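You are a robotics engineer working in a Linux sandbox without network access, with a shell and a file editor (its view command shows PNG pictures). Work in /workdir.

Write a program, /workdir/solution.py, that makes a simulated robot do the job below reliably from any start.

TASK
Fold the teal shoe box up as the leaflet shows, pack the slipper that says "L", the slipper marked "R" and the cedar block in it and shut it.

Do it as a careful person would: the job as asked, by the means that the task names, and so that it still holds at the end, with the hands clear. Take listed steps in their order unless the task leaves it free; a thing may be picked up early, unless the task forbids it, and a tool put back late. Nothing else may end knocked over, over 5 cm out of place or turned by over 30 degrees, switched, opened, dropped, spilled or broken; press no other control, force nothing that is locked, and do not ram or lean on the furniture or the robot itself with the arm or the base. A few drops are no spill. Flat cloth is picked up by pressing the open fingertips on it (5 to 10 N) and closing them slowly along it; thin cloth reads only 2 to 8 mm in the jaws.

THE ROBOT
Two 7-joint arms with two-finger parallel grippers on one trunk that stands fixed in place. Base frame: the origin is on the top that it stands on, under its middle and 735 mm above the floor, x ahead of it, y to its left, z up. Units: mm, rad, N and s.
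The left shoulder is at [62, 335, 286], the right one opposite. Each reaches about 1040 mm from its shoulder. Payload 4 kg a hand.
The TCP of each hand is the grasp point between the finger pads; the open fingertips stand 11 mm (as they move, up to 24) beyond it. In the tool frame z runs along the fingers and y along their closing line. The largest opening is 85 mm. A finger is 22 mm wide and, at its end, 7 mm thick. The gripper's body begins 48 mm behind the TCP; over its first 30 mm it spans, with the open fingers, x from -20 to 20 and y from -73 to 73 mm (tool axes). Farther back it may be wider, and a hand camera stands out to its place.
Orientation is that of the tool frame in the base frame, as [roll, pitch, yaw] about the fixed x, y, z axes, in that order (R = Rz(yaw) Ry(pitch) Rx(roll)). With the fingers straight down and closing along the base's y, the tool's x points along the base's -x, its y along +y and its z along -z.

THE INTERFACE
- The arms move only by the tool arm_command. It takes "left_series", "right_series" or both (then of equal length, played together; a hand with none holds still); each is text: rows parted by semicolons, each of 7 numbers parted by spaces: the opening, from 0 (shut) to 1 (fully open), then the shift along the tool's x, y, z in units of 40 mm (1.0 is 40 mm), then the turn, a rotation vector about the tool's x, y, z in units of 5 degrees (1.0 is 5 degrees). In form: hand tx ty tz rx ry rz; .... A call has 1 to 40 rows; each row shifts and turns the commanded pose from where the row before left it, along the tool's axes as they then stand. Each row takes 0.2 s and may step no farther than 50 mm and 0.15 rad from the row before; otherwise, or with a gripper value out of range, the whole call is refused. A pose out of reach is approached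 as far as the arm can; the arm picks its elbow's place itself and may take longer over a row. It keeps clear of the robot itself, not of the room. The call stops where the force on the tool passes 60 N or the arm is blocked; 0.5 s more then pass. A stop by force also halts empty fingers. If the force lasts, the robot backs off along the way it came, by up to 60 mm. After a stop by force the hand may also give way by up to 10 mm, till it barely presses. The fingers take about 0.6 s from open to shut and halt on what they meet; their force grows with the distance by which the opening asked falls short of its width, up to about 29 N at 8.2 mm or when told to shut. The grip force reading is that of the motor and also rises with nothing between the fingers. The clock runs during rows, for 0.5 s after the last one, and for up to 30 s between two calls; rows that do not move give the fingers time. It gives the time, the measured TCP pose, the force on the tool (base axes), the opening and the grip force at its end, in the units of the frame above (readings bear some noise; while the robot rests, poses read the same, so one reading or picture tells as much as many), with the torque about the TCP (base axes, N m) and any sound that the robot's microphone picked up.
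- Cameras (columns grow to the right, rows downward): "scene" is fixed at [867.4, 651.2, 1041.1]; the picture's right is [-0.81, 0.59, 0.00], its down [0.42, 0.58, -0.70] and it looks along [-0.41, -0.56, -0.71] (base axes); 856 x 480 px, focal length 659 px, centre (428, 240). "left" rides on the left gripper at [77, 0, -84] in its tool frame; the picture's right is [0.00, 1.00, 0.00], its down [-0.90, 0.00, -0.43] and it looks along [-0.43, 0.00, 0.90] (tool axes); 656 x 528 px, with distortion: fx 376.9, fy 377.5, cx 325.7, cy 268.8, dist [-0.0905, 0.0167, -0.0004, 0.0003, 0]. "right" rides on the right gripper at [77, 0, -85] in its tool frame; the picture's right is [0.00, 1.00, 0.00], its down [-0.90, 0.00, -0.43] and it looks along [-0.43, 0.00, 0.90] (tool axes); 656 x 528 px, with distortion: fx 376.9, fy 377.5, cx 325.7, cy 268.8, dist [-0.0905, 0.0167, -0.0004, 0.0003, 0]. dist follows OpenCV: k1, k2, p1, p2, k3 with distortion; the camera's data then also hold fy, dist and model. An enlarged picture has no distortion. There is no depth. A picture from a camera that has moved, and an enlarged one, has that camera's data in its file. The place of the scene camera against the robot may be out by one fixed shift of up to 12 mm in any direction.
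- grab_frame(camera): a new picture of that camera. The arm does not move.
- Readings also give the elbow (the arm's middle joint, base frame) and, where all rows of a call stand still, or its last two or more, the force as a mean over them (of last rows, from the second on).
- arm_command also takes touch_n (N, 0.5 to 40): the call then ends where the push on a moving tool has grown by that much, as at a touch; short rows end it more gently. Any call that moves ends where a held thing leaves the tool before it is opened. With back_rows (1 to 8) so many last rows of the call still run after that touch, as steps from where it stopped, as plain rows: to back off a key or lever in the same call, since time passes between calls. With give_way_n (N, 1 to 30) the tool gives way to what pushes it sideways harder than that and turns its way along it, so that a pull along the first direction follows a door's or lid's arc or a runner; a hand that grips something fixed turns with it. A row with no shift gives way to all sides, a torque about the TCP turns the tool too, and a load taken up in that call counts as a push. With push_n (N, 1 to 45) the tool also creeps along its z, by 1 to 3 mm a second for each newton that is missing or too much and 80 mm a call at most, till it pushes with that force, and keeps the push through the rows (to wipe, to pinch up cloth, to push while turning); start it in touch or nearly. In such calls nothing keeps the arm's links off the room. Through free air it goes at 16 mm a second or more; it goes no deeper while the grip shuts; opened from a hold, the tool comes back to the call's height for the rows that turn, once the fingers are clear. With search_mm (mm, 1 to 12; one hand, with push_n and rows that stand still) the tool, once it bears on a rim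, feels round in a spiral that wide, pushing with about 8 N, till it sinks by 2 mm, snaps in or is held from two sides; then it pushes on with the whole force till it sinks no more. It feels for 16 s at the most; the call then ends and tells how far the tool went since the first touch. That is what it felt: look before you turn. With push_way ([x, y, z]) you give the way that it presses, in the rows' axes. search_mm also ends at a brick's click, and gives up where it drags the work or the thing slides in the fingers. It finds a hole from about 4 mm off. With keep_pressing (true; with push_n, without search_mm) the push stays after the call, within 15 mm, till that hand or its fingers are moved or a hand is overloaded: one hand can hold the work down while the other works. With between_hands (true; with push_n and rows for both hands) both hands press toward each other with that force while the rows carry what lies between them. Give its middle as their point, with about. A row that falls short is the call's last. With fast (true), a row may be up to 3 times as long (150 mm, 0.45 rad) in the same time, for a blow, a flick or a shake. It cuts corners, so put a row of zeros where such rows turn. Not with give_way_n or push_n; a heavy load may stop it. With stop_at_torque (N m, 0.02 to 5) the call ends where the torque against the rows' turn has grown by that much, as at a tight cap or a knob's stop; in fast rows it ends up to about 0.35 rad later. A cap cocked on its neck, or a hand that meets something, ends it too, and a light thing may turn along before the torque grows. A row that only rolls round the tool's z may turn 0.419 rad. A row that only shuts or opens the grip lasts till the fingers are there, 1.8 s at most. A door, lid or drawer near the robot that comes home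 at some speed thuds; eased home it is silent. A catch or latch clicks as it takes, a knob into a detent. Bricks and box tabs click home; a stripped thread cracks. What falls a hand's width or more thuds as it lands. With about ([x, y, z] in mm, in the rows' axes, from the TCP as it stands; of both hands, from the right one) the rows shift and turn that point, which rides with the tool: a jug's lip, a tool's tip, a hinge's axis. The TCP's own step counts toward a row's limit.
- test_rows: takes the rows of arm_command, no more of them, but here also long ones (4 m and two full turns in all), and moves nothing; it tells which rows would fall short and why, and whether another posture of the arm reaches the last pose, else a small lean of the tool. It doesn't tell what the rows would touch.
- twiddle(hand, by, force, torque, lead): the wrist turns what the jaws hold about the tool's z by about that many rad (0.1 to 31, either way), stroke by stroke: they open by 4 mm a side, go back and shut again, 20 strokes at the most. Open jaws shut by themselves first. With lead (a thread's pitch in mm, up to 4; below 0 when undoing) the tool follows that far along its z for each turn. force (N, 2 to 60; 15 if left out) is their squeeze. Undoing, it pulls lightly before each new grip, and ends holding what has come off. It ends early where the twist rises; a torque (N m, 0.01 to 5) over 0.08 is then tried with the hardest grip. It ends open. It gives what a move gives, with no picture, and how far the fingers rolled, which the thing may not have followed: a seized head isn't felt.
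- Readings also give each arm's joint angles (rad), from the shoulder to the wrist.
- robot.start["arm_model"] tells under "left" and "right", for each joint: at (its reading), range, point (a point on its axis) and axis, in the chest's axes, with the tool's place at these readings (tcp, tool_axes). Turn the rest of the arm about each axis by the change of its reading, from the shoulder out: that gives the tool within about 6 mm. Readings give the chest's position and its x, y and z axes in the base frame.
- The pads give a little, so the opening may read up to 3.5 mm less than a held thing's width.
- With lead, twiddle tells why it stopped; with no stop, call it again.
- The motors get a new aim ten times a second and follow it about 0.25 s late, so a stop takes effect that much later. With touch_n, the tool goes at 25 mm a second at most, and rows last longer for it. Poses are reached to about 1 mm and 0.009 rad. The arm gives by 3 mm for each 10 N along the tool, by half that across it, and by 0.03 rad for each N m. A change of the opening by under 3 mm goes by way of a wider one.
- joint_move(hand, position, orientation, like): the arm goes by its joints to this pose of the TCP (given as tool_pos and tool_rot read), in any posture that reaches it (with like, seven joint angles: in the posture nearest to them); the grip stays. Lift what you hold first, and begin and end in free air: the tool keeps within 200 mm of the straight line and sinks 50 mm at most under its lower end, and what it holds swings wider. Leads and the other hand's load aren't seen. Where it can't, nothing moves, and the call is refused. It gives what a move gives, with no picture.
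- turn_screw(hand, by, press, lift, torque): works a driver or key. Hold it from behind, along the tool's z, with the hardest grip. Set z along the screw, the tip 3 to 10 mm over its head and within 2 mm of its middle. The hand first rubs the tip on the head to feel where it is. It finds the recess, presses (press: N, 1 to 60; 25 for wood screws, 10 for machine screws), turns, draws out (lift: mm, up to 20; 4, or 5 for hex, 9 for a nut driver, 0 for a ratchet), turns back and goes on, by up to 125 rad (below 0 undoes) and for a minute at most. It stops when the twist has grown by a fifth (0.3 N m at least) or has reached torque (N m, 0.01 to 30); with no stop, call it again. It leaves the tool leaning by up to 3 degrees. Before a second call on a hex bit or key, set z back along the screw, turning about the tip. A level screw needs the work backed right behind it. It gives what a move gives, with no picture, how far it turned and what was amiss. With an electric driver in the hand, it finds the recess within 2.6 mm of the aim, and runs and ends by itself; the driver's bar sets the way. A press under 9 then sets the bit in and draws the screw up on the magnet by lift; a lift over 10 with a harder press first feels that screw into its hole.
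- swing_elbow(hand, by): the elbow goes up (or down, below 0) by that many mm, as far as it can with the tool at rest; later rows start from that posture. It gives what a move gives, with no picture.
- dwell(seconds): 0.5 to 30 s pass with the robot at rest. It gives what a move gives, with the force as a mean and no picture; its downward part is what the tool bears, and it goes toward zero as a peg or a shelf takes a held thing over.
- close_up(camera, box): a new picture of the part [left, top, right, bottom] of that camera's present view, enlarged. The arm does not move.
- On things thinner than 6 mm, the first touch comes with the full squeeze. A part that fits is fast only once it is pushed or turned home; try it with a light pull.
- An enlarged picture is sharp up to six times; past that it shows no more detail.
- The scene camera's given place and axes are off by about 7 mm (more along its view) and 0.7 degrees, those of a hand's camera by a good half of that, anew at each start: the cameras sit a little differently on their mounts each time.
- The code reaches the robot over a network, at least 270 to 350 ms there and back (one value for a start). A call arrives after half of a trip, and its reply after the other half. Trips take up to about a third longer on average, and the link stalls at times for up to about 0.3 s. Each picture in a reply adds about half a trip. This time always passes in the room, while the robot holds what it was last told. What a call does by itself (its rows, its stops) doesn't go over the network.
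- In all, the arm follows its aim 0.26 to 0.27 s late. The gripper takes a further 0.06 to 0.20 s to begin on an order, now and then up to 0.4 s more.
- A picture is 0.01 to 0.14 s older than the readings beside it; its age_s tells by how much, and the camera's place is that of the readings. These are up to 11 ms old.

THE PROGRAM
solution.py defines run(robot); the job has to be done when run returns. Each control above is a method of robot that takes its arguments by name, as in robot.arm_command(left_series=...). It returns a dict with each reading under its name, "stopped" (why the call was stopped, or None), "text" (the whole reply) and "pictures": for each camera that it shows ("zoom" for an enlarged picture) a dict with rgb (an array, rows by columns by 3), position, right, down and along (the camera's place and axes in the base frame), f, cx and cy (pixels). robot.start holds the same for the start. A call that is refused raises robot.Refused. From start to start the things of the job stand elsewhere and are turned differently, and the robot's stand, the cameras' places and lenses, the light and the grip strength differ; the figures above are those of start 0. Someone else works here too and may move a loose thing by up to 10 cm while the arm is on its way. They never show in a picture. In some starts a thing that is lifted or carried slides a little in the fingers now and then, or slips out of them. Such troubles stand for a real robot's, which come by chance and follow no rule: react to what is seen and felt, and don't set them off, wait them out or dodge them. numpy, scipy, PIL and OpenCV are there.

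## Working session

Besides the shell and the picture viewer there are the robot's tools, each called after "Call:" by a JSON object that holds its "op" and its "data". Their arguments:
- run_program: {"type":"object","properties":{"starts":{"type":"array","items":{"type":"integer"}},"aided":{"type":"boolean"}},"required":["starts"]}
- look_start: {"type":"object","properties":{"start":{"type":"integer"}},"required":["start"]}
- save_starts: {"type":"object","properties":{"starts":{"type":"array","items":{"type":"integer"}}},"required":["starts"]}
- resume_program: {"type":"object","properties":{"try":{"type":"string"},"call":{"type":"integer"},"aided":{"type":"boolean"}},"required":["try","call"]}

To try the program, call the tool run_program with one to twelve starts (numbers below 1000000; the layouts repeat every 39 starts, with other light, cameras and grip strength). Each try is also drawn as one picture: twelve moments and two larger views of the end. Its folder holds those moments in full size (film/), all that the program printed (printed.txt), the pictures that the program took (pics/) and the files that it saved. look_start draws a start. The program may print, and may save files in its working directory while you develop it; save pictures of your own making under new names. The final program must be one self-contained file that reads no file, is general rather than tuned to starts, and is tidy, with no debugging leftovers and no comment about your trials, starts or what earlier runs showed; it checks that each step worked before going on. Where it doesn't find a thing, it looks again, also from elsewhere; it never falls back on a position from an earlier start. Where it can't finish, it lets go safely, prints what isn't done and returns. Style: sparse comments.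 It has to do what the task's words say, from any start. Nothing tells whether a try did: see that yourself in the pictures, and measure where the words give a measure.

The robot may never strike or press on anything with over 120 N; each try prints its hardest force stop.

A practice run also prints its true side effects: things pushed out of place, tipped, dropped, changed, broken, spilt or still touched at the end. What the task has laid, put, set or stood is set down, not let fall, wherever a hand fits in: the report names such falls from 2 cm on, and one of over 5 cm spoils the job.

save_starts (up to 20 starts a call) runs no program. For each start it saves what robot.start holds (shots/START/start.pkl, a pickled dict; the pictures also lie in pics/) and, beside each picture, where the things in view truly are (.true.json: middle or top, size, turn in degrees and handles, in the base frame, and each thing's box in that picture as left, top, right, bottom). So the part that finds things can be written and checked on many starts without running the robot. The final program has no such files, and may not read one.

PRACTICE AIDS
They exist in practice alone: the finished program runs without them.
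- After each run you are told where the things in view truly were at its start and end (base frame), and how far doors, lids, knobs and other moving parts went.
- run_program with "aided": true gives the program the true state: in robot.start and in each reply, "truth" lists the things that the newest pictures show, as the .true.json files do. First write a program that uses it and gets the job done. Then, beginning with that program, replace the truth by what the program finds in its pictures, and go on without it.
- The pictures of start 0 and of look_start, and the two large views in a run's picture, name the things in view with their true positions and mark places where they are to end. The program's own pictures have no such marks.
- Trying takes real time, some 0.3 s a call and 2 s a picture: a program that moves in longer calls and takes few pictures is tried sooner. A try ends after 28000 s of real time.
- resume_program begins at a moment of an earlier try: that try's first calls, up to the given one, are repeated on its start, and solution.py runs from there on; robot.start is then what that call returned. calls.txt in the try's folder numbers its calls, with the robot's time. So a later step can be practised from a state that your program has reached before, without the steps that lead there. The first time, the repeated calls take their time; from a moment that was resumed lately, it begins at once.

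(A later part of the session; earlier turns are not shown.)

```bash
cd /workdir && cat src/f_bench.py
```

```text
# ---------------------------------------------------------------- the bench

THINGS = {'slipper L': SLIPPER, 'slipper R': SLIPPER, 'cedar block': BLOCK}
BOARD = 8.0


def looks(target, distance, bearings, leans):
    """Poses that put the target in the open part of the hand's picture."""
    sight = vec(77, 0, -85) + distance * vec(-sin(18), 0, cos(18))
    attitudes = {(side, lean): attitude(side, lean, side) for side in bearings for lean in leans}
    return Role({key: [[Pose(target - R @ sight, R, STROKE)]] for key, R in attitudes.items()})


def front_pinches(ys, low=34, gap=50):
    poses = {(y, camera): tip_at(vec(HALF_DEPTH, y, low), attitude(camera), gap) for y in ys for camera in (90, -90)}
    return Role({key: [[raised(pose, 150)], [pose]] for key, pose in poses.items()})


def oblong(x0, x1, y):
    return at_height(mirrored([(x1, y), (x0, y)]), 0)


class Bench:
    """What is known of the box, the things and the table, and the moves that all steps share."""

    def __init__(self, robot):
        self.rig = Rig(robot)
        self.eyes, self.planner = Eyes(self.rig), Planner(self.rig)
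        self.box, self.angles = None, {}
        self.things, self.packed, self.board, self.edge = {}, [], None, None

    def faces(self, angles=(), place=None):
        return (place or self.box)(outlines({**self.angles, **dict(angles)}))

    def obstacles(self):
        points = [scatter(place(THINGS[name].faces)) for name, place in self.things.items()]
        points += [scatter(self.faces())] if self.box else []
        return np.vstack([FIXTURES] + [np.c_[p, np.full(len(p), 8)] for p in points])

    def off_board(self, points):
        return -max(cv2.pointPolygonTest(self.board, (float(x), float(y)), True) for x, y, _ in points)

    # Moving

    def enter(self, variants, place, hands=HANDS, busy=False, clear=False):
        obstacles = self.obstacles() if clear else FIXTURES
        if busy:
            obstacles = np.vstack([obstacles, self.rig.balls(other(hands[0]))])
        merit, choices = self.planner.cast(variants, place, obstacles, hands)
        self.planner.enter(choices if merit > -0.25 else None, place, self.obstacles(), busy)
        return choices

    def stage(self, variants):
        """Brings the hands over the box and makes sure that it still stands where it did."""
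        for _ in range(3):
            choices, before = self.enter(variants, self.box), self.box
            views = [self.eyes.view(choice.hand, self.box.c) for choice in choices]
            place, _, share = self.refined(views, self.box)
            if share > 0.5 and place.apart(before) < 12:
                return choices
            self.inspect()
            if self.box.apart(before) < 8:
                break
        return self.enter(variants, self.box)

    def do(self, choices, stroke, step=30, swing=0.13):
        stopped = self.rig.play({choice.hand: self.box(choice.strokes[stroke]) for choice in choices}, step, swing)
        if stopped:
            raise Failed(stopped)

    def lower(self, choices, stroke=1, above_all=HEIGHT + 15):
        """Runs a stroke that ends among things, feeling its way for the last part."""
        rig = self.rig
        paths = {c.hand: densify([rig.aim[c.hand]] + self.box(c.strokes[stroke]), 12, 0.1) for c in choices}
        free = min(sum(tip_of(pose)[2] > above_all for pose in path[:-1]) for path in paths.values())
        if free > 1:
            rig.play({hand: path[:free][::-3][::-1] for hand, path in paths.items()})
        if rig.play({hand: path[free:] for hand, path in paths.items()}, touch_n=8):
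            raise Failed('a hand met something on its way down')

    def pinch(self, *hands):
        if self.rig.grip(0, *hands) < 1.2:
            raise Failed('the fingers missed the card')

    def release(self, hand, gap=45, height=150):
        self.rig.grip(gap, hand)
        self.rig.move(hand, raised(self.rig.aim[hand], height))

    def withdraw(self):
        """Sets down what the hands hold, lets go and takes them out of the work."""
        rig = self.rig
        for hand in HANDS:
            if rig.aim[hand].gap == 0 and rig.pose[hand].gap > 15:
                rig.move(hand, raised(rig.aim[hand], 4), touch_n=3, carrying=True)
            if rig.pose[hand].gap > 1:
                rig.grip(min(STROKE, rig.pose[hand].gap + 20), hand)
            out = drawn_back(rig.aim[hand], 50 if rig.tip(hand)[2] < 250 else 0)
            rig.move(hand, out, above(out, 170), step=20)

    def shift(self, places):
        """Slides the box through these places, by its front wall."""
        choice, = self.stage([[self.hauling(places)]])
        path = [place(moved(choice.strokes[1][0], gap=0)) for place in places]
        self.lower([choice])
        self.pinch(choice.hand)
        self.rig.move(choice.hand, *path, step=20, swing=0.08, carrying=True)
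        self.box = places[-1]
        self.release(choice.hand, 36)
        self.inspect()

    def hauling(self, places):
        role = front_pinches((35, -35), *((52, 36) if self.packed else (34, 50)))
        return Role({key: strokes + [[self.box.local(place(strokes[1][0])) for place in places]]
                     for key, strokes in role.items()})

    def feel_edge(self):
        """Feels how far ahead the table reaches, as far as that matters."""
        card = scatter(self.faces())
        self.edge = self.box.c[0] + 20
        for x in range(440, int(self.edge), -26):
            bare = [vec(x, y, 0) for y in sorted(range(-600, 600, 50), key=abs)]
            bare = [point for point in bare if min(cdist([point[:2]], card[:, :2]).min(), self.off_board([point])) > 45]
            role = Role({(point[1], camera): [[tip_at(point + EZ * z, attitude(camera))] for z in (120, 15, -5)]
                         for point in bare for camera in (90, -90)})
            if self.planner.cast([[role]], WORLD)[0] < 0:
                continue
            choice, = self.enter([[role]], WORLD)
            over, near, below = sum(choice.strokes, [])
            self.rig.move(choice.hand, near)
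            touched = self.rig.move(choice.hand, below, touch_n=5) or self.rig.force[choice.hand][2] > 5
            self.rig.move(choice.hand, over)
            if touched:
                self.edge = x - 7
                return

    # Looking

    def look(self, hands, target, distance, bearings=range(0, 360, 45)):
        choice, = self.enter([[looks(target, distance, bearings, (0, 15, 30))]], WORLD, hands, clear=True)
        return self.eyes.view(choice.hand, target)

    def roam(self, hints):
        """Views from above: of the hinted points first, then of the whole table."""
        for target in [*hints, *(vec(280, y, 0) for y in (300, -300, 0, 550))]:
            try:
                yield self.look(HANDS, target, 420)
            except Failed:
                continue

    def find_blank(self):
        first = [self.eyes.view(camera, vec(300, self.rig.pose[camera].p[1], 0)) for camera in HANDS]
        first.append(self.eyes.view('scene', vec(300, 0, 0)))
        for view in itertools.chain([None], self.roam([])):
            first += [view] if view else []
            (score, place), = spot(first, BLANK, 1, 8)
            if score > 0.3:
                break
        else:
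            raise Failed('the blank is not to be seen')
        self.planner.widen(place.c[None], 440)
        views, middle = [], np.maximum(place(vec(-50, 0, 0)), (240, -np.inf, 0))
        for hand in HANDS:
            side = bearing(middle - self.rig.arm[hand].shoulder)
            for way in (-90, 90):
                views.append(self.look([hand], middle, 470, [side + way * k for k in (1, 0.7, 1.3, 0.4, 1.6)]))
        self.box, share = self.eyes.calibrate(views, spot(views, BLANK, 1, 8)[0][1])
        if share < 0.6:
            raise Failed('the blank does not look as the leaflet shows it')
        return first + views

    def sightings(self, view, shape, middle=(300, 0), size=(450, 900)):
        """The places of all things of that shape that are plain to see in the view."""
        found = []
        for score, rough in spot([view], shape, 3, 3, middle, size):
            if score > 0.5:
                z = BOARD if self.board is None or self.off_board([rough.c]) < 0 else 0
                values, share = fit([view], shape.colour, lambda v, z=z: Place(*v, z)(shape.faces),
                                    vec(*rough.c[:2], rough.angle), vec(10, 10, 10))
                if share > 0.55:
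                    found.append(Place(*values, z))
        return found

    def find_things(self, glimpses=()):
        """Finds the things that are not packed yet; of two slippers, the L has the lesser letter."""
        glimpses = glimpses or [self.eyes.view('scene', self.box.c)]
        rough = sorted((hit for view in glimpses for shape in (SLIPPER, BLOCK) for hit in spot([view], shape, 1, 5)),
                       key=lambda hit: -hit[0])
        hints = []
        for point in [place.c for place in self.things.values()] + [place.c for score, place in rough if score > 0.5]:
            hints += [point] * all(np.linalg.norm(point - hint) > 120 for hint in hints)
        wanted, found = [name for name in THINGS if name not in self.packed], {}
        for view in self.roam(hints):
            for shape in (SLIPPER, BLOCK):
                for place in self.sightings(view, shape):
                    letter = place(np.array([(x, y, 5) for x in range(-68, -40) for y in range(-10, 11)]))
                    known = found.setdefault(shape.colour, [])
                    if not self.holds(place) and all(np.linalg.norm(place.c - seen.c) > 30 for _, seen in known):
                        known.append((np.mean(view.sample(view.light, letter) > 0.6), place))
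            names = {colour: [name for name in wanted if THINGS[name].colour == colour] for colour in ('black', 'cedar')}
            if all(len(found.get(colour, [])) >= len(names[colour]) for colour in names):
                self.things = {name: place for colour in found
                               for name, (_, place) in zip(names[colour], sorted(found[colour], key=lambda hit: hit[0]))}
                return
        raise Failed('not all things to be packed are to be seen')

    def holds(self, place):
        x, y, _ = np.abs(self.box.local(place.c))
        return self.angles.get('back', 0) > 80 and x < HALF_DEPTH and y < HALF_WIDTH

    def survey(self):
        self.find_things(self.find_blank())
        points = np.vstack([scatter(place(THINGS[name].faces)) for name, place in self.things.items()])
        middle, size, angle = cv2.minAreaRect(np.float32(points[:, :2]))
        self.board = cv2.boxPoints((middle, (size[0] + 36, size[1] + 36), angle))
        self.planner.widen(self.board, 80)

    def refined(self, views, place):
        names = list(self.angles)

        def model(values):
            return self.faces(zip(names, values[3:]), Place(*values[:3]))

        guess = vec(*place.c[:2], place.angle, *self.angles.values())
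        values, share = fit(views, 'teal', model, guess, vec(8, 8, 3, *[4] * len(names)))
        return Place(*values[:3]), dict(zip(names, values[3:])), share

    def sought(self, views):
        """The place near the known one where the box best covers what shows its colour."""
        def worth(values):
            return support(views, 'teal', Place(*values)(faces))

        faces, found = outlines(self.angles), []
        for twist in (0, -35, 35):
            values = vec(*self.box.c[:2], self.box.angle + twist)
            for size in (40, 40, 40, 20, 20, 10, 10, 5, 5):
                values = max((values + size * vec(x, y, a / 3) for x, y, a in itertools.product((0, -1, 1), repeat=3)), key=worth)
            found.append(values)
        return Place(*max(found, key=worth))

    def inspect(self, doubts=()):
        """Looks at the box from both sides; of each doubt's sets of crease angles (the expected one first) it takes the likeliest."""
        tall = self.angles.get('back', 0) > 60
        target, leans = (vec(-40, 0, 110), (25, 15, 5)) if tall else (vec(0, 0, 20), (12, 4))
        for attempt in range(3):
            bearings = ((65, 80, 50, 35, 100) if tall else (105, 90, 120, 45, 20))[attempt:]
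            self.enter([[looks(target, 435, [s * b for b in bearings], leans) for s in SIDES]], self.box, clear=True)
            views = [self.eyes.view(hand, self.box(target)) for hand in HANDS]
            for lost in (False, True):
                place = self.sought(views + [self.eyes.view('scene', self.box.c)]) if lost else self.box
                for options in list(doubts) * 2:
                    worth = [support(views, 'teal', self.faces(option, place)) for option in options]
                    self.angles.update(options[0 if worth[0] > max(worth) - 150 else np.argmax(worth)])
                place, angles, share = self.refined(views, place)
                if share > 0.7 - 0.1 * attempt:
                    self.box, self.angles = place, angles
                    return views
        raise Failed('the box does not look as it should')
```

```bash
cd /workdir && cat src/g_steps.py
```

```text
# ---------------------------------------------------------------- the steps

FLAT_GROUND = scatter([oblong(-150, 150, 205), oblong(-85, 85, 275), oblong(-20, 20, 295), oblong(-365, -150, 165)])
TRAY_GROUND = scatter([oblong(-100, 100, 165)])
BACK_CREASE, HINGE = vec(-HALF_DEPTH, 0, CARD / 2), vec(-80, 0, 74.3)


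def face(point, out, flip=0, lean=0):
    """Shut fingers that stand beyond the point, at the bearing out, and touch it with their flat side."""
    return tip_at(point + turn(EZ, out) @ EX * 11 + EZ * 6.5 * abs(sin(lean)), attitude(out + flip, lean, 0))


def edge_arc(crease, length, angles, lap, bite=3):
    """Where fingers go that follow a panel's edge, biting into it and reaching below it by lap."""
    return [(crease + (length - bite) * cos(a) + 1.5 * sin(a), length * sin(a) - lap) for a in angles]


def back_arc(crease, radius, angles):
    """Where fingers go that push on a panel's outer side."""
    return [(crease + radius * cos(a) + 1.5 * sin(a), 1.5 + radius * sin(a) - 1.5 * cos(a)) for a in angles]


def lid_axes(rise):
    """Along the lid and out of its inner side, when it has risen so far from lying behind the box."""
    return vec(-cos(rise), 0, sin(rise)), vec(sin(rise), 0, cos(rise))


def either(name, angles):
    return [{name: angle} for angle in angles]


class Step:
    """A part of the job. Its phases list the roles it needs; margin is the table it needs ahead of the box's middle."""
    name, margin, ground, tries = '', 40, FLAT_GROUND, 4

    def __init__(self, bench):
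        self.bench, self.rig, self.tried = bench, bench.rig, 0

    def angle(self, name):
        return self.bench.angles.get(name, 0)

    def room(self, place):
        bench = self.bench
        ground = place(self.ground)
        solid = np.vstack([ground[self.ground[:, 0] > -140], [p for p in scatter(bench.faces(place=place)) if p[2] > 20]])
        return min(bench.edge - self.margin - place.c[0], bench.off_board(ground),
                   clearance(np.c_[solid, np.full(len(solid), 10)], FIXTURES),
                   ground[:, 1].min() - bench.planner.span[0], bench.planner.span[1] - ground[:, 1].max())

    def merit(self, place):
        room = self.room(place)
        merit = 1 if room >= 0 else room / 100
        for variants in self.needs(place):
            if merit > -0.2:
                merit = min(merit, self.bench.planner.cast(variants, place)[0])
        return merit

    def needs(self, place):
        return self.phases

    def doubts(self):
        return []

    def review(self):
        self.bench.inspect(self.doubts())


class FrontWall(Step):
    name = 'front wall'

    @cached_property
    def phases(self):
        def prying(s):
            def at(y, points, flip):
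                return [face(vec(x, s * y, z), 0, flip) for x, z in points]

            return Role({flip: [
                at(-30, [(154, 150)], flip), at(-30, [(154, 6)], flip),
                at(-30, back_arc(74, 52, [70]), flip) + at(45, back_arc(74, 52, (90, 110, 130)), flip),
                at(45, back_arc(74, 52, (145, 155, 165, 172)), flip),
                at(45, back_arc(74, 52, (150, 120, 95, 70)) + [(100, 150)], flip)] for flip in (0, 180)})

        def holding(s):
            poses = {(camera, lean): tip_at(vec(-30, -62 * s, 9 + 11 * abs(sin(lean))), attitude(camera, lean, camera))
                     for lean in (0, 15, -15) for camera in range(0, 360, 45 if lean else 90)}
            return Role({key: [[raised(pose, 150)], [pose]] for key, pose in poses.items()})

        return [[[prying(s), holding(s)] for s in SIDES]]

    def act(self):
        bench, rig = self.bench, self.rig
        worker, holder = bench.stage(self.phases[0])
        bench.lower([worker, holder], above_all=45)
        rig.push(holder.hand, -EZ, 30, keep=True)
        if self.angle('front') < 15:
            self.pry(worker.hand)
        bench.do([worker], 2, 10)
        bench.do([worker], 3, 4)
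        bench.do([worker], 4, 20)
        rig.move(holder.hand, raised(rig.aim[holder.hand], 150))

    def pry(self, hand):
        """Presses against the wall's edge at table height and lifts it by friction."""
        rig, out = self.rig, self.bench.box.R[:, 0]
        rig.move(hand, raised(rig.aim[hand], -1.5), step=4)
        height = rig.tip(hand)[2]
        if not -0.6 < height < 0.4:
            rig.move(hand, moved(rig.aim[hand], -EZ * (height + 0.5 * (height > 0))))
        rig.push(hand, -out, 12)
        arc = [moved(rig.aim[hand], HEIGHT * (out * (cos(a) - 1) + EZ * sin(a))) for a in np.arange(0, 37, 1.5)]
        rig.push(hand, -out, 12, arc + [moved(arc[-1], -out * d) for d in range(1, 7)])
        if rig.force[hand] @ out < 1.5:
            raise Failed('the finger slid off the edge')

    def doubts(self):
        return [either('front', range(0, 100, 8))] + [either(('front ear', s), range(-60, 20, 10)) for s in SIDES]

    def done(self):
        return self.angle('front') > 80


class Paired(Step):
    """A step for both sides at once, whose forces cancel; for one side alone the other hand holds the box."""

    @cached_property
    def phases(self):
        return [[[self.role(s) for s in SIDES]]]

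    def act(self):
        bench = self.bench
        left = [s for s in SIDES if not self.side_done(s)]
        choices = bench.stage(self.phases[0] if left[1:] else [[self.role(left[0]), front_pinches([-35 * left[0]], 14)]])
        workers, holders = choices[:len(left)], choices[len(left):]
        for holder in holders:
            bench.lower([holder])
            bench.pinch(holder.hand)
        bench.lower(workers, above_all=45)
        for stroke, step in enumerate(self.speeds, 2):
            bench.do(workers, stroke, step)
        for holder in holders:
            bench.release(holder.hand)

    def done(self):
        return all(self.side_done(s) for s in SIDES)


class BackEars(Paired):
    name, speeds = 'back ears', (3, 15, 5, 7, 25)

    def role(self, s):
        strokes = [[(184, 150)], [(184, 5)],
                   [(184, -0.3), (172, -0.3)] + edge_arc(102, 70, (8, 16, 24, 32, 38), 0.5, 0), [(179, 30), (179, 1)],
                   [(171, 1)] + edge_arc(102, 70, (18, 26, 34, 42), 11, 0),
                   back_arc(105, 46, (68, 90, 115, 135, 150, 165, 172)), back_arc(105, 46, (150, 120, 85)) + [(125, 150)]]
        return Role({lean: [[face(vec(-104, s * y, z), 90 * s, 0, lean) for y, z in stroke] for stroke in strokes]
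                     for lean in (0, 12, 22)})

    def doubts(self):
        return [either(('back ear', s), range(88, -1, -11)) for s in SIDES]

    def side_done(self, s):
        return self.angle(('back ear', s)) > 70


class FrontEar(Step):
    name = 'front ears'

    def __init__(self, bench, side):
        super().__init__(bench)
        self.side = side

    @cached_property
    def phases(self):
        s = self.side

        def on(camera, angles, z=28):
            return [tip_at(vec(HALF_DEPTH, EAR_CREASE * s, z) + 45 * vec(-sin(a), s * cos(a), 0)
                           + vec(cos(a), s * sin(a), 0) * (1.5 + 12 * (abs(cos(a)) + abs(sin(a)))), attitude(camera))
                    for a in angles]

        sweeping = Role({camera: [on(camera, [-80], 150), on(camera, [-80]), on(camera, (-55, -30, 0, 30, 60, 90, 120, 145, 168)),
                                  on(camera, (145, 115, 80)) + on(camera, [80], 150)] for camera in (90 * s, 0, 180)})
        return [[[sweeping, front_pinches([-70 * s], 11)]]]

    def act(self):
        bench = self.bench
        worker, holder = bench.stage(self.phases[0])
        bench.lower([worker, holder])
        bench.pinch(holder.hand)
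        if bench.edge - self.rig.tip(holder.hand)[0] > 15:
            self.rig.push(holder.hand, -EZ, 20, keep=True)
        bench.do([worker], 2, 10)
        bench.do([worker], 3, 20)
        bench.release(holder.hand, 50)

    def doubts(self):
        return [either(('front ear', self.side), (87, 60, 45, 30, 15, 0, -20, -40))]

    def done(self):
        return self.angle(('front ear', self.side)) > 72


class InnerWalls(Paired):
    name, speeds = 'inner side walls', (4, 3, 15, 6, 10, 20)

    def role(self, s):
        strokes = [[(270, 150)], [(270, 5)], [(269, -2), (257, -2)], edge_arc(186, 74, range(0, 49, 8), 1.5),
                   [(255, 40), (264, 15), (264, 0)], [(256, 0)] + edge_arc(185, 75, range(20, 91, 10), 11),
                   edge_arc(184, 54, (110, 130, 145, 160, 172), 0), [(140, 30), (165, 55), (200, 60), (200, 150)]]
        return Role({flip: [[face(vec(0, s * y, z), 90 * s, flip) for y, z in stroke] for stroke in strokes] for flip in (0, 180)})

    def doubts(self):
        return [[{('top', s): a / 2, ('inner', s): a / 2} for a in range(90, -1, -10)] for s in SIDES]

    def side_done(self, s):
        return self.angle(('top', s)) + self.angle(('inner', s)) > 72


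class OuterWalls(Step):
    """Bends the outer side walls up just so far that a finger fits under them."""
    name, bent = 'outer side walls', False

    @cached_property
    def phases(self):
        def role(s):
            def at(a, gap):
                R = attitude(0, -a / 4, 90 * s)
                return Pose(vec(0, s * (HALF_WIDTH + 76 * cos(a)), 1.5 + 76 * sin(a)) - R[:, 2] * 66, R, gap)

            return Role({0: [[raised(at(0, 60), 150)], [at(0, 60)], [at(a, 0) for a in np.linspace(8, 42, 6)],
                             [at(30, 0), at(18, 0)], [raised(at(18, 60), 160)]]})

        return [[[role(s) for s in SIDES]]]

    def act(self):
        bench = self.bench
        choices = bench.stage(self.phases[0])
        bench.lower(choices)
        bench.pinch(*HANDS)
        bench.do(choices, 2, 6)
        bench.do(choices, 3, 10)
        self.rig.grip(60, *HANDS)
        bench.do(choices, 4)
        self.bent = True

    def doubts(self):
        return [[{('outer', s): a, ('top', s): b / 2, ('inner', s): b / 2} for a in (15, 7, 0, 23) for b in (78, 90, 66)]
                for s in SIDES]

    def done(self):
        return self.bent


class Walls(Step):
    """Raises the back wall by its ears, then rolls each side wall over the ears till its tabs click home."""
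    name, margin = 'back and side walls', 45

    def __init__(self, bench):
        super().__init__(bench)
        self.locked = []

    @staticmethod
    def swing(s, start, end, lean):
        R = attitude(0, lean, 0)
        grasp = Pose(BACK_CREASE + turn(EY, start) @ vec(-42, EAR_CREASE * s, 48) - 10 * R[:, 2], R, 40)
        return [[raised(grasp, 190)], [grasp], [swung(moved(grasp, gap=0), BACK_CREASE, a) for a in np.linspace(0, end - start, 6)]]

    def raising(self, start):
        return [[Role({(a, b): self.swing(s, start, max(35, start), a) + self.swing(s, 65, 91, b)
                       for b in (-5, 3, 10) for a in (-10, 0, 10, 20)}, [HANDS[s < 0]]),
                 Role({lean: self.swing(-s, max(32, start), 66, lean) for lean in (-10, 0, 10)})] for s in SIDES]

    @staticmethod
    def rolling(s):
        def strokes(ahead):
            def at(y, z, tilt, gap, lean=ahead):
                R = turn(EY, lean) @ attitude(0, tilt, 90 * s)
                return tip_at(vec(0, s * y, z), R, gap, (0, np.sign(R[1, 1] * s) * gap / 2, 0))

            scoop = [at(108 + 65 * cos(a) + 2 * sin(a), 65 * sin(a) - 3, 40 - a / 18, 85) for a in range(20, 91, 10)]
            return [[at(226, 130, 30, 85)], [at(222, 70, 33, 85), at(192, 6, 40, 85)], [at(175, 6, 40, 85)] + scoop,
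                    [at(110, 62, 35, gap) for gap in (77, 70, 62, 56)]
                    + [at(110, 54, 25, 54), at(110, 45, 12, 52), at(110, 36, 0, 50, 12), at(115, 23, -8, 48, 15)],
                    [at(115 - 5 * t, 23 - t, 8 * t - 8, 48 - 42 * t, 15) for t in np.linspace(0, 1, 13)] + [at(105, 22, 0, 0, 15)] * 2,
                    [at(112, 22, 0, 14, 15)] * 2 + [at(112, 16, 0, 14, 15)] + [at(109.75, 16, 0, 9.5, 15)] * 3,
                    [at(109.75, -7, 0, 9.5, 15)] * 2, [at(109.75, 12, 0, 9.5, 15)]]

        return Role({ahead: strokes(ahead) for ahead in (0, 10, 18)}, [HANDS[s < 0]])

    @cached_property
    def phases(self):
        return [self.raising(0), [[self.rolling(1)]], [[self.rolling(-1)]]]

    def merit(self, place):
        """Shuns places where the lid lies under the robot's feet, which would bend it."""
        lid = place(np.vstack([PANELS[name].outline for name in ('flap', ('wing', 1), ('wing', -1))] + [vec(-362, 0, 0)]))
        under = 45 - cdist(lid[:, :2], FIXTURES[FIXTURES[:, 2] < 40, :2]).min()
        return min(super().merit(place), 0.27 - under / 300)

    def act(self):
        bench, rig = self.bench, self.rig
        if self.locked:
            holder, = bench.stage([[side_pinches(self.locked[0])]])
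            bench.lower([holder])
            first = holder.hand
        else:
            first = other(self.raise_back())
            self.roll(first)
        bench.pinch(first)
        rig.push(first, -EZ, 15, keep=True)
        if rig.aim[other(first)].gap == 0:
            self.leave_ear(other(first))
        self.roll(other(first))
        rig.grip(40, *HANDS)
        rig.play({hand: [raised(rig.aim[hand], 170)] for hand in HANDS})

    def raise_back(self):
        """The hands take turns on the ears; returns the one that is left holding the wall up."""
        bench, rig = self.bench, self.rig
        a, b = bench.stage(self.raising(self.angle('back')))
        for k, (choice, stroke) in enumerate(((a, 0), (b, 0), (a, 3))):
            if k:
                bench.do([choice], stroke, 45)
            bench.lower([choice], stroke + 1, HEIGHT + 35)
            bench.pinch(choice.hand)
            if k:
                self.leave_ear(other(choice.hand))
            bench.do([choice], stroke + 2, 30, 0.06)
        rig.push(a.hand, -EZ, 15, keep=True)
        bench.angles.update({'back': 88, 'lid': -10})
        return a.hand

    def leave_ear(self, hand):
        self.rig.grip(35, hand)
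        out = moved(drawn_back(self.rig.aim[hand], 65), 30 * EZ)
        self.rig.move(hand, out, above(out, 170))

    def roll(self, hand):
        bench, rig, s = self.bench, self.rig, SIDES[HANDS.index(hand)]
        choice, = bench.enter([[self.rolling(s)]], bench.box, [hand], busy=True)
        clicks = rig.clicks
        bench.lower([choice])
        for stroke, step in enumerate((6, 5, 3), 2):
            bench.do([choice], stroke, step, 0.07)
        if not 7 < rig.pose[hand].gap < 13:
            raise Failed('the side wall did not fold over the ears')
        for _ in range(3):
            for stroke, step in enumerate((3, 2, 5), 5):
                bench.do([choice], stroke, step, 0.07)
            if rig.clicks >= clicks + 2:
                break
        if rig.clicks == clicks:
            raise Failed('the tabs did not click home')
        self.locked.append(s)
        bench.angles.update({(name, s): 90 for name in ('outer', 'top', 'inner', 'front ear', 'back ear')})

    def doubts(self):
        sides = [[{('outer', s): a, ('top', s): b / 2, ('inner', s): b / 2} for a in range(10, 95, 10) for b in range(60, 140, 15)]
                 for s in SIDES if s not in self.locked]
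        return [either('back', [85] if self.locked else range(0, 90, 6))] + lid_doubts() + sides

    def done(self):
        return len(self.locked) == 2


def side_pinches(s):
    return Role({(x, camera): [[tip_at(vec(x, 105 * s, z), attitude(camera), 36)] for z in (160, 54)]
                 for x in (20, 45) for camera in (0, 180)}, [HANDS[s < 0]])


def lid_doubts(lids=range(-75, 30, 6)):
    return [[{'lid': lid, 'flap': flap} for lid in lids for flap in (0, 30, 60)], either('flap', range(-10, 75, 7)),
            *(either(('wing', s), (0, -15, 15, 30, 45, 60)) for s in SIDES)]


class Pack(Step):
    """Lays a thing in the box: the slippers head to toe, the block on the heel of the first."""
    ground, margin, tries = TRAY_GROUND, 50, 6
    ROWS = {'slipper L': (-31, 10, 18), 'slipper R': (25, 10, -14), 'cedar block': (-24, 11, 12)}

    def __init__(self, bench, name, toes):
        super().__init__(bench)
        self.name, self.shape, self.toes = name, THINGS[name], toes
        self.hold, self.width = (vec(32, 0, 11), 61) if self.shape is SLIPPER else (vec(0, 0, 4), 30)

    def spots(self):
        """Where along its row the thing may lie, and which way it then points."""
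        if not self.toes:
            return [(0, 90), (0, -90)]
        return [(0, -90 * self.toes[0])] if self.shape is SLIPPER else [(-42 * self.toes[0], a) for a in (90, -90)]

    def role(self, place):
        source, (x, z, roll), role = self.bench.things[self.name], self.ROWS[self.name], Role()
        for lean, camera, (y, yaw) in itertools.product((0, 15, -15, 28, -28), (0, 180), self.spots()):
            grasp = tip_at(self.hold + EZ * 11 * abs(sin(lean)), attitude(camera, lean, 0), self.width)
            R = turn(EY, roll) @ turn(EZ, yaw)
            pick, put = place.local(source(moved(grasp, gap=STROKE))), Pose(R @ grasp.p + vec(x, y, z), R @ grasp.R, 0)
            beside = tip_at(vec(35, np.clip(pick.p[1], -270, 270), 125), put.R)
            role[lean, camera, yaw] = [[drawn_back(pick, 150)], [pick], [raised(moved(pick, gap=0), 125)],
                                       [beside, tip_at(vec(20, put.p[1], 125), put.R), raised(put, 110)],
                                       [moved(put, -8 * EZ)], [drawn_back(put, 60), raised(drawn_back(put, 60), 170)]]
        return role

    def needs(self, place):
        return [[[self.role(place)]]]

    def act(self):
        bench, rig = self.bench, self.rig
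        choice, = bench.enter(self.needs(bench.box)[0], bench.box)
        hand, known = choice.hand, bench.things[self.name]
        seen = bench.sightings(bench.eyes.view(hand, known.c), self.shape, known.c[:2], (150, 150))
        seen += [Place(*p.c[:2], p.angle + 180, p.c[2]) for p in seen if self.shape is BLOCK]
        if not seen or min(map(known.apart, seen)) > 40:
            raise Failed('it is not where it was')
        bench.things[self.name] = min(seen, key=known.apart)
        choice = choice._replace(strokes=self.role(bench.box)[choice.key])
        bench.lower([choice], above_all=60)
        if not 0.4 * self.width < rig.grip(0, hand) < self.width + 12:
            raise Failed('the fingers missed it')
        if rig.move(hand, *bench.box(choice.strokes[2] + choice.strokes[3]), step=30, carrying=True) or rig.pose[hand].gap < 10:
            raise Failed('it slipped out of the fingers')
        rig.move(hand, *bench.box(choice.strokes[4]), step=10, touch_n=3, carrying=True)
        if rig.tip(hand)[2] > HEIGHT - 8 and rig.pose[hand].gap > 10:
            raise Failed('it does not go into the box')
        rig.grip(min(STROKE, rig.pose[hand].gap + 9), hand)
        rig.move(hand, *(moved(pose, gap=rig.aim[hand].gap) for pose in bench.box(choice.strokes[5])))
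        self.toes.append(int(np.sign(choice.key[2])))
        bench.packed.append(self.name)
        del bench.things[self.name]

    def review(self):
        self.bench.inspect()
        if not self.done():
            self.bench.find_things()

    def done(self):
        return self.name in self.bench.packed


class LidStep(Step):
    ground, margin = TRAY_GROUND, 55

    @property
    def rise(self):
        return self.angle('back') + self.angle('lid')


class Flap(LidStep):
    """Bends the tuck flap over and leaves the lid standing upright."""
    name = 'tuck flap'

    def needs(self, place):
        rise, bend = self.rise, self.angle('flap')
        low, high = min(rise, 64), min(100 + max(0, 80 - rise) * (0.25 + 0.5 * self.tried), 120)
        over = 70 + 6 * self.tried if bend < 24 else 10 if bend > 46 else bend

        def bending(s):
            def at(rise, lean, camera, gap=0, far=58):
                R = attitude(camera, lean, 0)
                return Pose(HINGE + LID_DEPTH * lid_axes(rise)[0] + 40 * s * EY - far * R[:, 2], R, gap)

            def strokes(lean, camera):
                def arc(a, b):
                    return [at(*values, camera) for values in np.linspace(a, b, 6)]

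                grasp = at(rise - 0.12 * (90 - rise - bend + lean), lean, camera, STROKE)
                bent, upright = (low, over + low - 90), (high, high - 55)
                return [[drawn_back(grasp, 70)], [grasp], arc((rise, lean), bent), arc(bent, upright) + arc(upright, (88, 33)),
                        [at(88, 33, camera, 40, 120)]]

            along = max(rise + bend - 90, -15)
            return Role({(lean, camera): strokes(lean, camera) for lean in (along, max(along, 0)) for camera in (90 * s, -90 * s)})

        return [[[bending(s), side_pinches(-s)] for s in SIDES]]

    def act(self):
        bench = self.bench
        worker, holder = bench.stage(self.needs(bench.box)[0])
        bench.lower([holder])
        bench.pinch(holder.hand)
        bench.do([worker], 1, 20)
        bench.pinch(worker.hand)
        bench.do([worker], 2, 20, 0.1)
        bench.do([worker], 3, 15, 0.1)
        self.rig.grip(40, worker.hand)
        bench.do([worker], 4)
        bench.angles.update({'lid': 0, 'flap': 33})
        bench.release(holder.hand, 36, 160)

    def doubts(self):
        return lid_doubts()

    def done(self):
        return 74 < self.rise < 100 and 22 < self.angle('flap') < 48


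class Shut(LidStep):
    """Steers the wings into the box, then the flap, and presses the lid home."""
    name, AJAR = 'shutting the lid', 135

    def steering(self, s, rise):
        def at(rise, bend, gap=0):
            along, inward = lid_axes(rise)
            wing = s * EY * cos(bend) + inward * sin(bend)
            z, x = -(along * cos(13) + wing * sin(13)), wing * cos(13) - along * sin(13)
            return Pose(HINGE + s * WING_CREASE * EY + 113 * along + 51 * wing - 12 * z, np.array([x, np.cross(z, x), z]).T, gap)

        bend = self.angle(('wing', s))
        grasp, end = at(rise, bend, 50), at(self.AJAR, 91)
        out = drawn_back(end, 30).p
        leave = [Pose(out + vec(0, s * y, z), turn(EY, a) @ end.R, 16) for y, z, a in ((0, 0, -6), (80, 10, -15), (80, 110, -45))]
        return Role({0: [[drawn_back(grasp, 50)], [grasp], [at(rise, a) for a in np.linspace(bend, 94, 6)],
                         [at(a, 94) for a in np.linspace(rise, self.AJAR, 8)] + [end], leave]})

    def tucking(self, s):
        def strokes(lean, camera):
            def at(rise, bend, far=40):
                along, inward = lid_axes(rise)
                point = HINGE + 25 * s * EY + along * (LID_DEPTH + far * cos(bend) + 1.5 * sin(bend))
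                return tip_at(point + inward * (far * sin(bend) - 1.5 * cos(bend)), R, 60, (0, np.sign(R[0, 1]) * 30, 0))

            R = attitude(camera, lean, 0)
            end, top = at(164, 110, 34), tip_at(vec(42, 0, 160), attitude(camera))
            return [[raised(at(self.AJAR, 33), 260)], [at(self.AJAR, 36)],
                    [at(*values) for values in np.linspace((self.AJAR + 2, 33), (145, 118), 6)] + [at(152, 118), at(158, 118, 37), end],
                    [moved(end, vec(12, 0, 5), STROKE), moved(end, vec(20, 0, 75), STROKE), moved(top, gap=STROKE)] + [top] * 4
                    + [raised(top, 125)], [raised(top, 72)]]

        return Role({(lean, camera): strokes(lean, camera) for lean in (20, 12) for camera in (90 * s, -90 * s)})

    @staticmethod
    def backing(s):
        role = Role()
        for side, lean, camera in itertools.product((0, 20, -20, 32, -32), (-10, 0), (90, -90)):
            R = turn(EX, -side) @ attitude(camera, lean, 0)
            pose = tip_at(vec(-108, 25 * s + 20 * R[1, 2], 55), R)
            role[side, lean, camera] = [[raised(pose, 220)], [pose], [moved(pose, 18 * EX)], [pose, raised(pose, 200)]]
        return role

    def needs(self, place):
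        rise = self.rise if 70 < self.rise < 110 else 85
        return [[[self.steering(s, rise) for s in SIDES]], self.tucks]

    @cached_property
    def tucks(self):
        return [[self.tucking(s), self.backing(s)] for s in SIDES]

    def act(self):
        bench, rig = self.bench, self.rig
        wings = bench.stage(self.needs(bench.box)[0])
        bench.do(wings, 1, 20)
        bench.pinch(*HANDS)
        bench.do(wings, 2, 15, 0.12)
        bench.do(wings, 3, 10, 0.06)
        bench.angles.update({'lid': self.AJAR - self.angle('back'), ('wing', 1): 90, ('wing', -1): 90})
        casts = [bench.planner.cast([roles], bench.box, hands=[wing.hand]) for roles, wing in zip(self.tucks, wings)]
        tucker, backer = max(casts, key=lambda cast: cast[0])[1]
        for choice in (tucker, backer):
            rig.grip(16, choice.hand)
            bench.do([wing for wing in wings if wing.hand == choice.hand], 4)
            bench.planner.enter([choice], bench.box, bench.obstacles(), busy=True)
            bench.do([choice], 1, 15)
        bench.do([backer], 2, 8)
        bench.do([tucker], 2, 5)
        bench.do([tucker], 3, 15)
        rig.move(tucker.hand, *bench.box(tucker.strokes[4]), step=4, touch_n=12)
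        if rig.tip(tucker.hand)[2] > HEIGHT + 12:
            raise Failed('the lid does not go down')
        rig.push(tucker.hand, -EZ, 15)
        rig.move(tucker.hand, raised(rig.aim[tucker.hand], 200))
        bench.do([backer], 3)
        bench.angles.update({'lid': 92, 'flap': 88})

    def doubts(self):
        return [either('lid', range(93, -60, -6)), either('flap', range(88, 0, -12)),
                *(either(('wing', s), range(90, -1, -15)) for s in SIDES)]

    def done(self):
        return self.rise > 168 and min(self.angle(name) for name in ('flap', ('wing', 1), ('wing', -1))) > 75
```

```bash
cd /workdir && cat src/h_main.py; cat fake.py
```

```text
# ---------------------------------------------------------------- the job

def make_room(bench, steps):
    """Slides the box, if need be, to a place that suits the first of the steps and as many after it as may be."""
    now = steps[0].merit(bench.box)
    if now >= FAIR:
        return
    grid = itertools.product(np.arange(min(bench.edge - steps[0].margin - 5, 400), 270, -15), range(-330, 200, 25), range(-30, 31, 10))
    places = [Place(*v) for v in sorted(grid, key=lambda v: np.linalg.norm(vec(v[0] - 345, v[1] / 3, 2 * v[2])))]
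    best, way = (now + 0.02, 0), None
    for place in itertools.islice((p for p in places if steps[0].room(p) >= 4), 70):
        score = (min(steps[0].merit(place), GOOD), 0)
        if score[0] == GOOD:
            score = (GOOD, len(list(itertools.takewhile(lambda step: step.merit(place) >= FAIR + 0.03, steps[1:]))))
        if score > best:
            vias = (place, Place(*place.c[:2], bench.box.angle), Place(*bench.box.c[:2], place.angle))
            ways = [[a.toward(b, t) for a, b in ((bench.box, via), (via, place)) if a is not b for t in (0.25, 0.5, 0.75, 1)]
                    for via in vias]
            ways.sort(key=lambda way: -min(15, *(bench.off_board(scatter(bench.faces(place=p))) for p in way)))
            if bench.planner.cast([[bench.hauling(ways[0])]], bench.box)[0] > 0:
                best, way = score, ways[0]
        if best == (GOOD, len(steps) - 1):
            break
    if way:
        bench.shift(way)


def carry_out(bench, steps, movable=True):
    for k, step in enumerate(steps):
        while not step.done():
            if step.tried == step.tries:
                raise Failed(step.name)
            try:
                if movable:
                    make_room(bench, steps[k:])
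                step.act()
            except Failed as trouble:
                print(f'{step.name}: {trouble}')
                bench.withdraw()
            step.tried += 1
            step.review()


def run(robot):
    bench, toes = Bench(robot), []
    front = [FrontWall(bench)]
    tray = [BackEars(bench), *(FrontEar(bench, s) for s in SIDES), InnerWalls(bench), OuterWalls(bench), Walls(bench)]
    lid = [*(Pack(bench, name, toes) for name in THINGS), Flap(bench), Shut(bench)]
    try:
        bench.survey()
        carry_out(bench, front, movable=False)
        bench.feel_edge()
        carry_out(bench, tray)
        carry_out(bench, lid)
        print('The box is folded, packed and shut.')
    except (Failed, robot.Refused) as trouble:
        bench.withdraw()
        left = dict.fromkeys(step.name for step in front + tray + lid if not step.done())
        print(f'Stopped at: {trouble}. Not done: {", ".join(left)}.')
import pickle,sys,json,glob,time,traceback,os
os.environ['OMP_NUM_THREADS']=os.environ['OPENBLAS_NUM_THREADS']='1'
open('/tmp/full.py','w').write(''.join(open(f).read() for f in sorted(glob.glob('/workdir/src/*.py'))))
exec(compile(''.join(open(f).read() for f in sorted(glob.glob('/workdir/src/*.py'))),'/tmp/full.py','exec'))
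cv2.setNumThreads(1)
np.set_printoptions(precision=1, suppress=True, linewidth=200)
EDGE=dict(enumerate([510,440,450,515,450,540,465,505,440,495,510,445,500,515,455,505,485,362,410,500,475,465,460,450,500,470,455,495,510,445,460,505,445,445,510,505,740,505,390]))
def truth(s):
    T={}
    for f in glob.glob(f'/workdir/shots/{s}/pics/*.true.json'):
        for t in json.load(open(f))['things']: T[t['name'],tuple(t.get('centre',()))]=t
    return list(T.values())
class Fake:
    class Refused(Exception): pass
    def __init__(s,n):
        s.start=pickle.load(open(f'/workdir/shots/{n}/start.pkl','rb')); s.edge=EDGE[n]; T=truth(n)
        r=Rig(s); s.arm=r.arm; s.q=dict(r.joints); s.cmd=dict(r.aim); s.calls=s.pics=s.jumps=0; s.t=0; s.width=None; s.held={}; s.notes=[]; s.force=0; s.low=0; s.tag=''; s.transit=False
        b=[t for t in T if t['name']=='teal shoe box'][0]; s.box=Place(*b['centre'][:2],b['yaw']-90); s.angles={}
        s.things=[(SLIPPER if t['name']=='slipper' else BLOCK,Place(*t['centre'][:2],t['yaw'],8)) for t in T if t['name'] in('slipper','cedar block')]
        s.board=[Place(*t['centre'][:2],t['yaw']) for t in T if 'board' in t['name']]
    def note(s,n,v=0):
        if v>-4 and v: return
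        n+='/'+','.join(f.name for f in traceback.extract_stack() if f.filename=='/tmp/full.py' and f.name not in('run','carry_out','act','play','move','enter'))
        for i,o in enumerate(s.notes):
            if o.startswith(n+':'): s.notes[i]=n+':%d'%min(v,int(o.split(':')[-1])); return
        s.notes.append(n+':%d'%v)
    def reply(s,stopped=None):
        r={'stopped':stopped,'text':'heard: click' if s.width==9.5 else ''}
        for h in HANDS:
            p,R,_,_=s.arm[h].forward(s.q[h][None]); g=s.cmd[h].gap
            if g>s.held.get(h,0): s.held.pop(h,None)
            r.update({h+'_tool_pos':p[0],h+'_tool_rot':Rotation.from_matrix(R[0]).as_euler('xyz'),h+'_width':max(g,s.held.get(h,0),s.width or 0),h+'_contact_force':s.box.R[:,0]*3,h+'_joint angles':s.q[h]})
        return r
    def check(s):
        B={h:s.arm[h].balls(s.q[h][None])[0] for h in HANDS}
        if clearance(*B.values())<0: s.note(f'ARMS@{s.tag}',clearance(*B.values()))
        for h in HANDS:
            s.low=min(s.low,(B[h][:,1]-B[h][:,3]).min()) if s.tag else 0
            if clearance(B[h],FIXTURES)<0: s.note(f'FIX@{s.tag}',clearance(B[h],FIXTURES))
            if (np.minimum(s.q[h]-s.arm[h].range[:,0],s.arm[h].range[:,1]-s.q[h])).min()<0: s.note(f'LIM@{s.tag}')
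            if s.transit and s.angles.get('back',0)>60 and 'shut' not in s.tag:
                P=scatter(s.box(outlines(s.angles)))
                if clearance(B[h],np.c_[P,P[:,0]*0])<0: s.note(f'LID@{s.tag}',clearance(B[h],np.c_[P,P[:,0]*0]))
    def arm_command(s,left_series=None,right_series=None,**o):
        rows={h:np.array([r.split() for r in t.split(';')],float) for h,t in zip(HANDS,(left_series,right_series)) if t}
        n=max(map(len,rows.values())); s.calls+=1; s.t+=1+.2*n; assert n<=40
        for i in range(n):
            for h,R in rows.items():
                r=R[i]; c=s.cmd[h]; assert np.linalg.norm(r[1:4])<=1.25 and np.linalg.norm(np.radians(5*r[4:]))<=.15
                c=s.cmd[h]=Pose(c.p+c.R@r[1:4]*40,c.R@Rotation.from_rotvec(np.radians(5*r[4:])).as_matrix(),r[0]*85)
                s.q[h]=s.arm[h].inverse(s.q[h][None],c.p[None],c.R[None],3)[0][0]
            if i%2: s.check()
        return s.reply('touch' if o.get('touch_n')==5 and c.p[0]-6<s.edge else None)
    def joint_move(s,hand,position,orientation,like):
        R=Rotation.from_euler('xyz',orientation).as_matrix(); q,e=s.arm[hand].inverse(np.array([like]),np.array([position]),R[None],15)
        if e[0]>.01: s.note('refused@'+s.tag); raise s.Refused
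        q0=s.q[hand]; s.calls+=1; s.t+=2+np.abs(q[0]-q0).max(); s.jumps+=np.abs(q[0]-q0).max()>.1
        for t in np.linspace(0,1,8): s.q[hand]=q0+t*(q[0]-q0); s.check()
        s.cmd[hand]=Pose(vec(*position),R,s.cmd[hand].gap); return s.reply()
    def grab_frame(s,camera):
        p=dict(s.start['pictures'][camera]); p.pop('dist',None); s.pics+=1
        if camera!='scene':
            c=s.cmd[camera]; p.update(position=c.p+c.R@vec(77,0,-85),right=c.R[:,1],down=c.R@vec(-cos(25.5),0,-sin(25.5)),along=c.R@vec(-sin(25.5),0,cos(25.5)))
        im=np.full(p['rgb'].shape,170,np.uint8); A=np.array([p[k] for k in('right','down','along')]).T
        for col,faces in [((50,110,110),s.box(outlines(s.angles)))]+[((20,20,20) if sh is SLIPPER else (140,90,75),pl(sh.faces)) for sh,pl in s.things]:
            for f in faces:
                n=unit(np.cross(f,np.roll(f,-1,0)).sum(0)); f=f+1.5*n*np.sign(n@(p['position']-f[0]))
                L=(f-p['position'])@A; cv2.fillPoly(im,[np.int32(8*np.clip(L[:,:2]/np.maximum(L[:,2:],5)*p['f']+[p['cx']-.5,p['cy']-.5],-5000,5000))],col,shift=3)
        p['rgb']=im; return {'pictures':{camera:p}}
def wrap_(cls,name,after=None,before=None):
    f=getattr(cls,name)
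    def g(self,*a,**k):
        if before: before(self,*a,**k)
        out=f(self,*a,**k)
        if after: after(self,*a,**k)
        return out
    setattr(cls,name,g)
def both(**k): return {(n.replace('_',' '),s):v for n,v in k.items() for s in SIDES}
RESULT={FrontWall:lambda s:{'front':89,**both(front_ear=-38)},BackEars:lambda s:both(back_ear=87),FrontEar:lambda s:{('front ear',s.side):87},InnerWalls:lambda s:both(top=20,inner=70),OuterWalls:lambda s:both(outer=15,inner=58),
  Walls:lambda s:{'back':85.4,'lid':-8,**both(outer=90,top=90,inner=90)},Pack:lambda s:{},Flap:lambda s:{'flap':33,'lid':-2},Shut:lambda s:{'flap':88,'lid':92,**both(wing=89)}}
def pre(s):
    F.tag=s.name; F.notes.append('%s%.2f'%(s.name[0]+s.name.split()[-1][0],min(s.bench.planner.cast(v,s.bench.box)[0] for v in s.needs(s.bench.box))))
    F.width=s.width if isinstance(s,Pack) else 9.5 if isinstance(s,Walls) else 3
    if isinstance(s,Pack): F.src=s.bench.things[s.name]
def post(s):
    F.angles.update(RESULT[type(s)](s)); F.width=None; F.tag='after '+s.name
    if isinstance(s,Pack): F.things.remove(min(F.things,key=lambda t:np.linalg.norm(t[1].c-F.src.c)))
for c in RESULT: wrap_(c,'act',post,pre)
def shifted(b,hand,gap=0,height=0):
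    if F.tag=='shift': F.box=b.box; F.notes.append('->(%d,%d,%d)'%(*b.box.c[:2],b.box.angle)); F.width=None
wrap_(Bench,'release',shifted); wrap_(Bench,'shift',None,lambda b,p:F.__dict__.update(tag='shift',width=3))
wrap_(Planner,'enter',lambda *a,**k:setattr(F,'transit',False),lambda *a,**k:setattr(F,'transit',True))
wrap_(Bench,'feel_edge',lambda b:F.notes.append('edge%d'%b.edge))
wrap_(Bench,'survey',lambda b:F.notes.append('err%.1f'%b.box.apart(F.box)))
_print=print
def short(A): return ' '.join((k if isinstance(k,str) else ''.join(w[0] for w in k[0].split())+'+-'[k[1]<0])+'=%d'%v for k,v in A.items())
def checked(b,*a):
    bad={k:v for k,v in b.angles.items() if abs(v-F.angles.get(k,0))>8 and k[0] not in('top','inner')}
    if bad or b.box.apart(F.box)>4: F.notes.append('{%.0f %s}'%(b.box.apart(F.box),short(bad)))
wrap_(Bench,'inspect',checked)
def print(*a): F.notes.append('['+' '.join(map(str,a))[:60]+' @'+','.join(f.name for f in traceback.extract_tb(sys.exc_info()[2])[1:])+']') if 'is folded' not in a[0] else 0
def one(n):
    global F
    F=Fake(n); t=time.process_time(); b=F.box
    try: run(F)
    except Exception: F.notes.append(traceback.format_exc(limit=-3))
    return f'{n} ({b.c[0]:.0f},{b.c[1]:.0f},{b.angle:.0f}) '+' '.join(F.notes)+f' | c{F.calls} p{F.pics} j{F.jumps} {F.t:.0f}s cpu{time.process_time()-t:.0f} y{F.low:.0f}'
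if __name__=='__main__':
    with multiprocessing.Pool(2) as p:
        for l in p.imap(one,list(map(int,sys.argv[1:]))): _print(l,flush=True)
```

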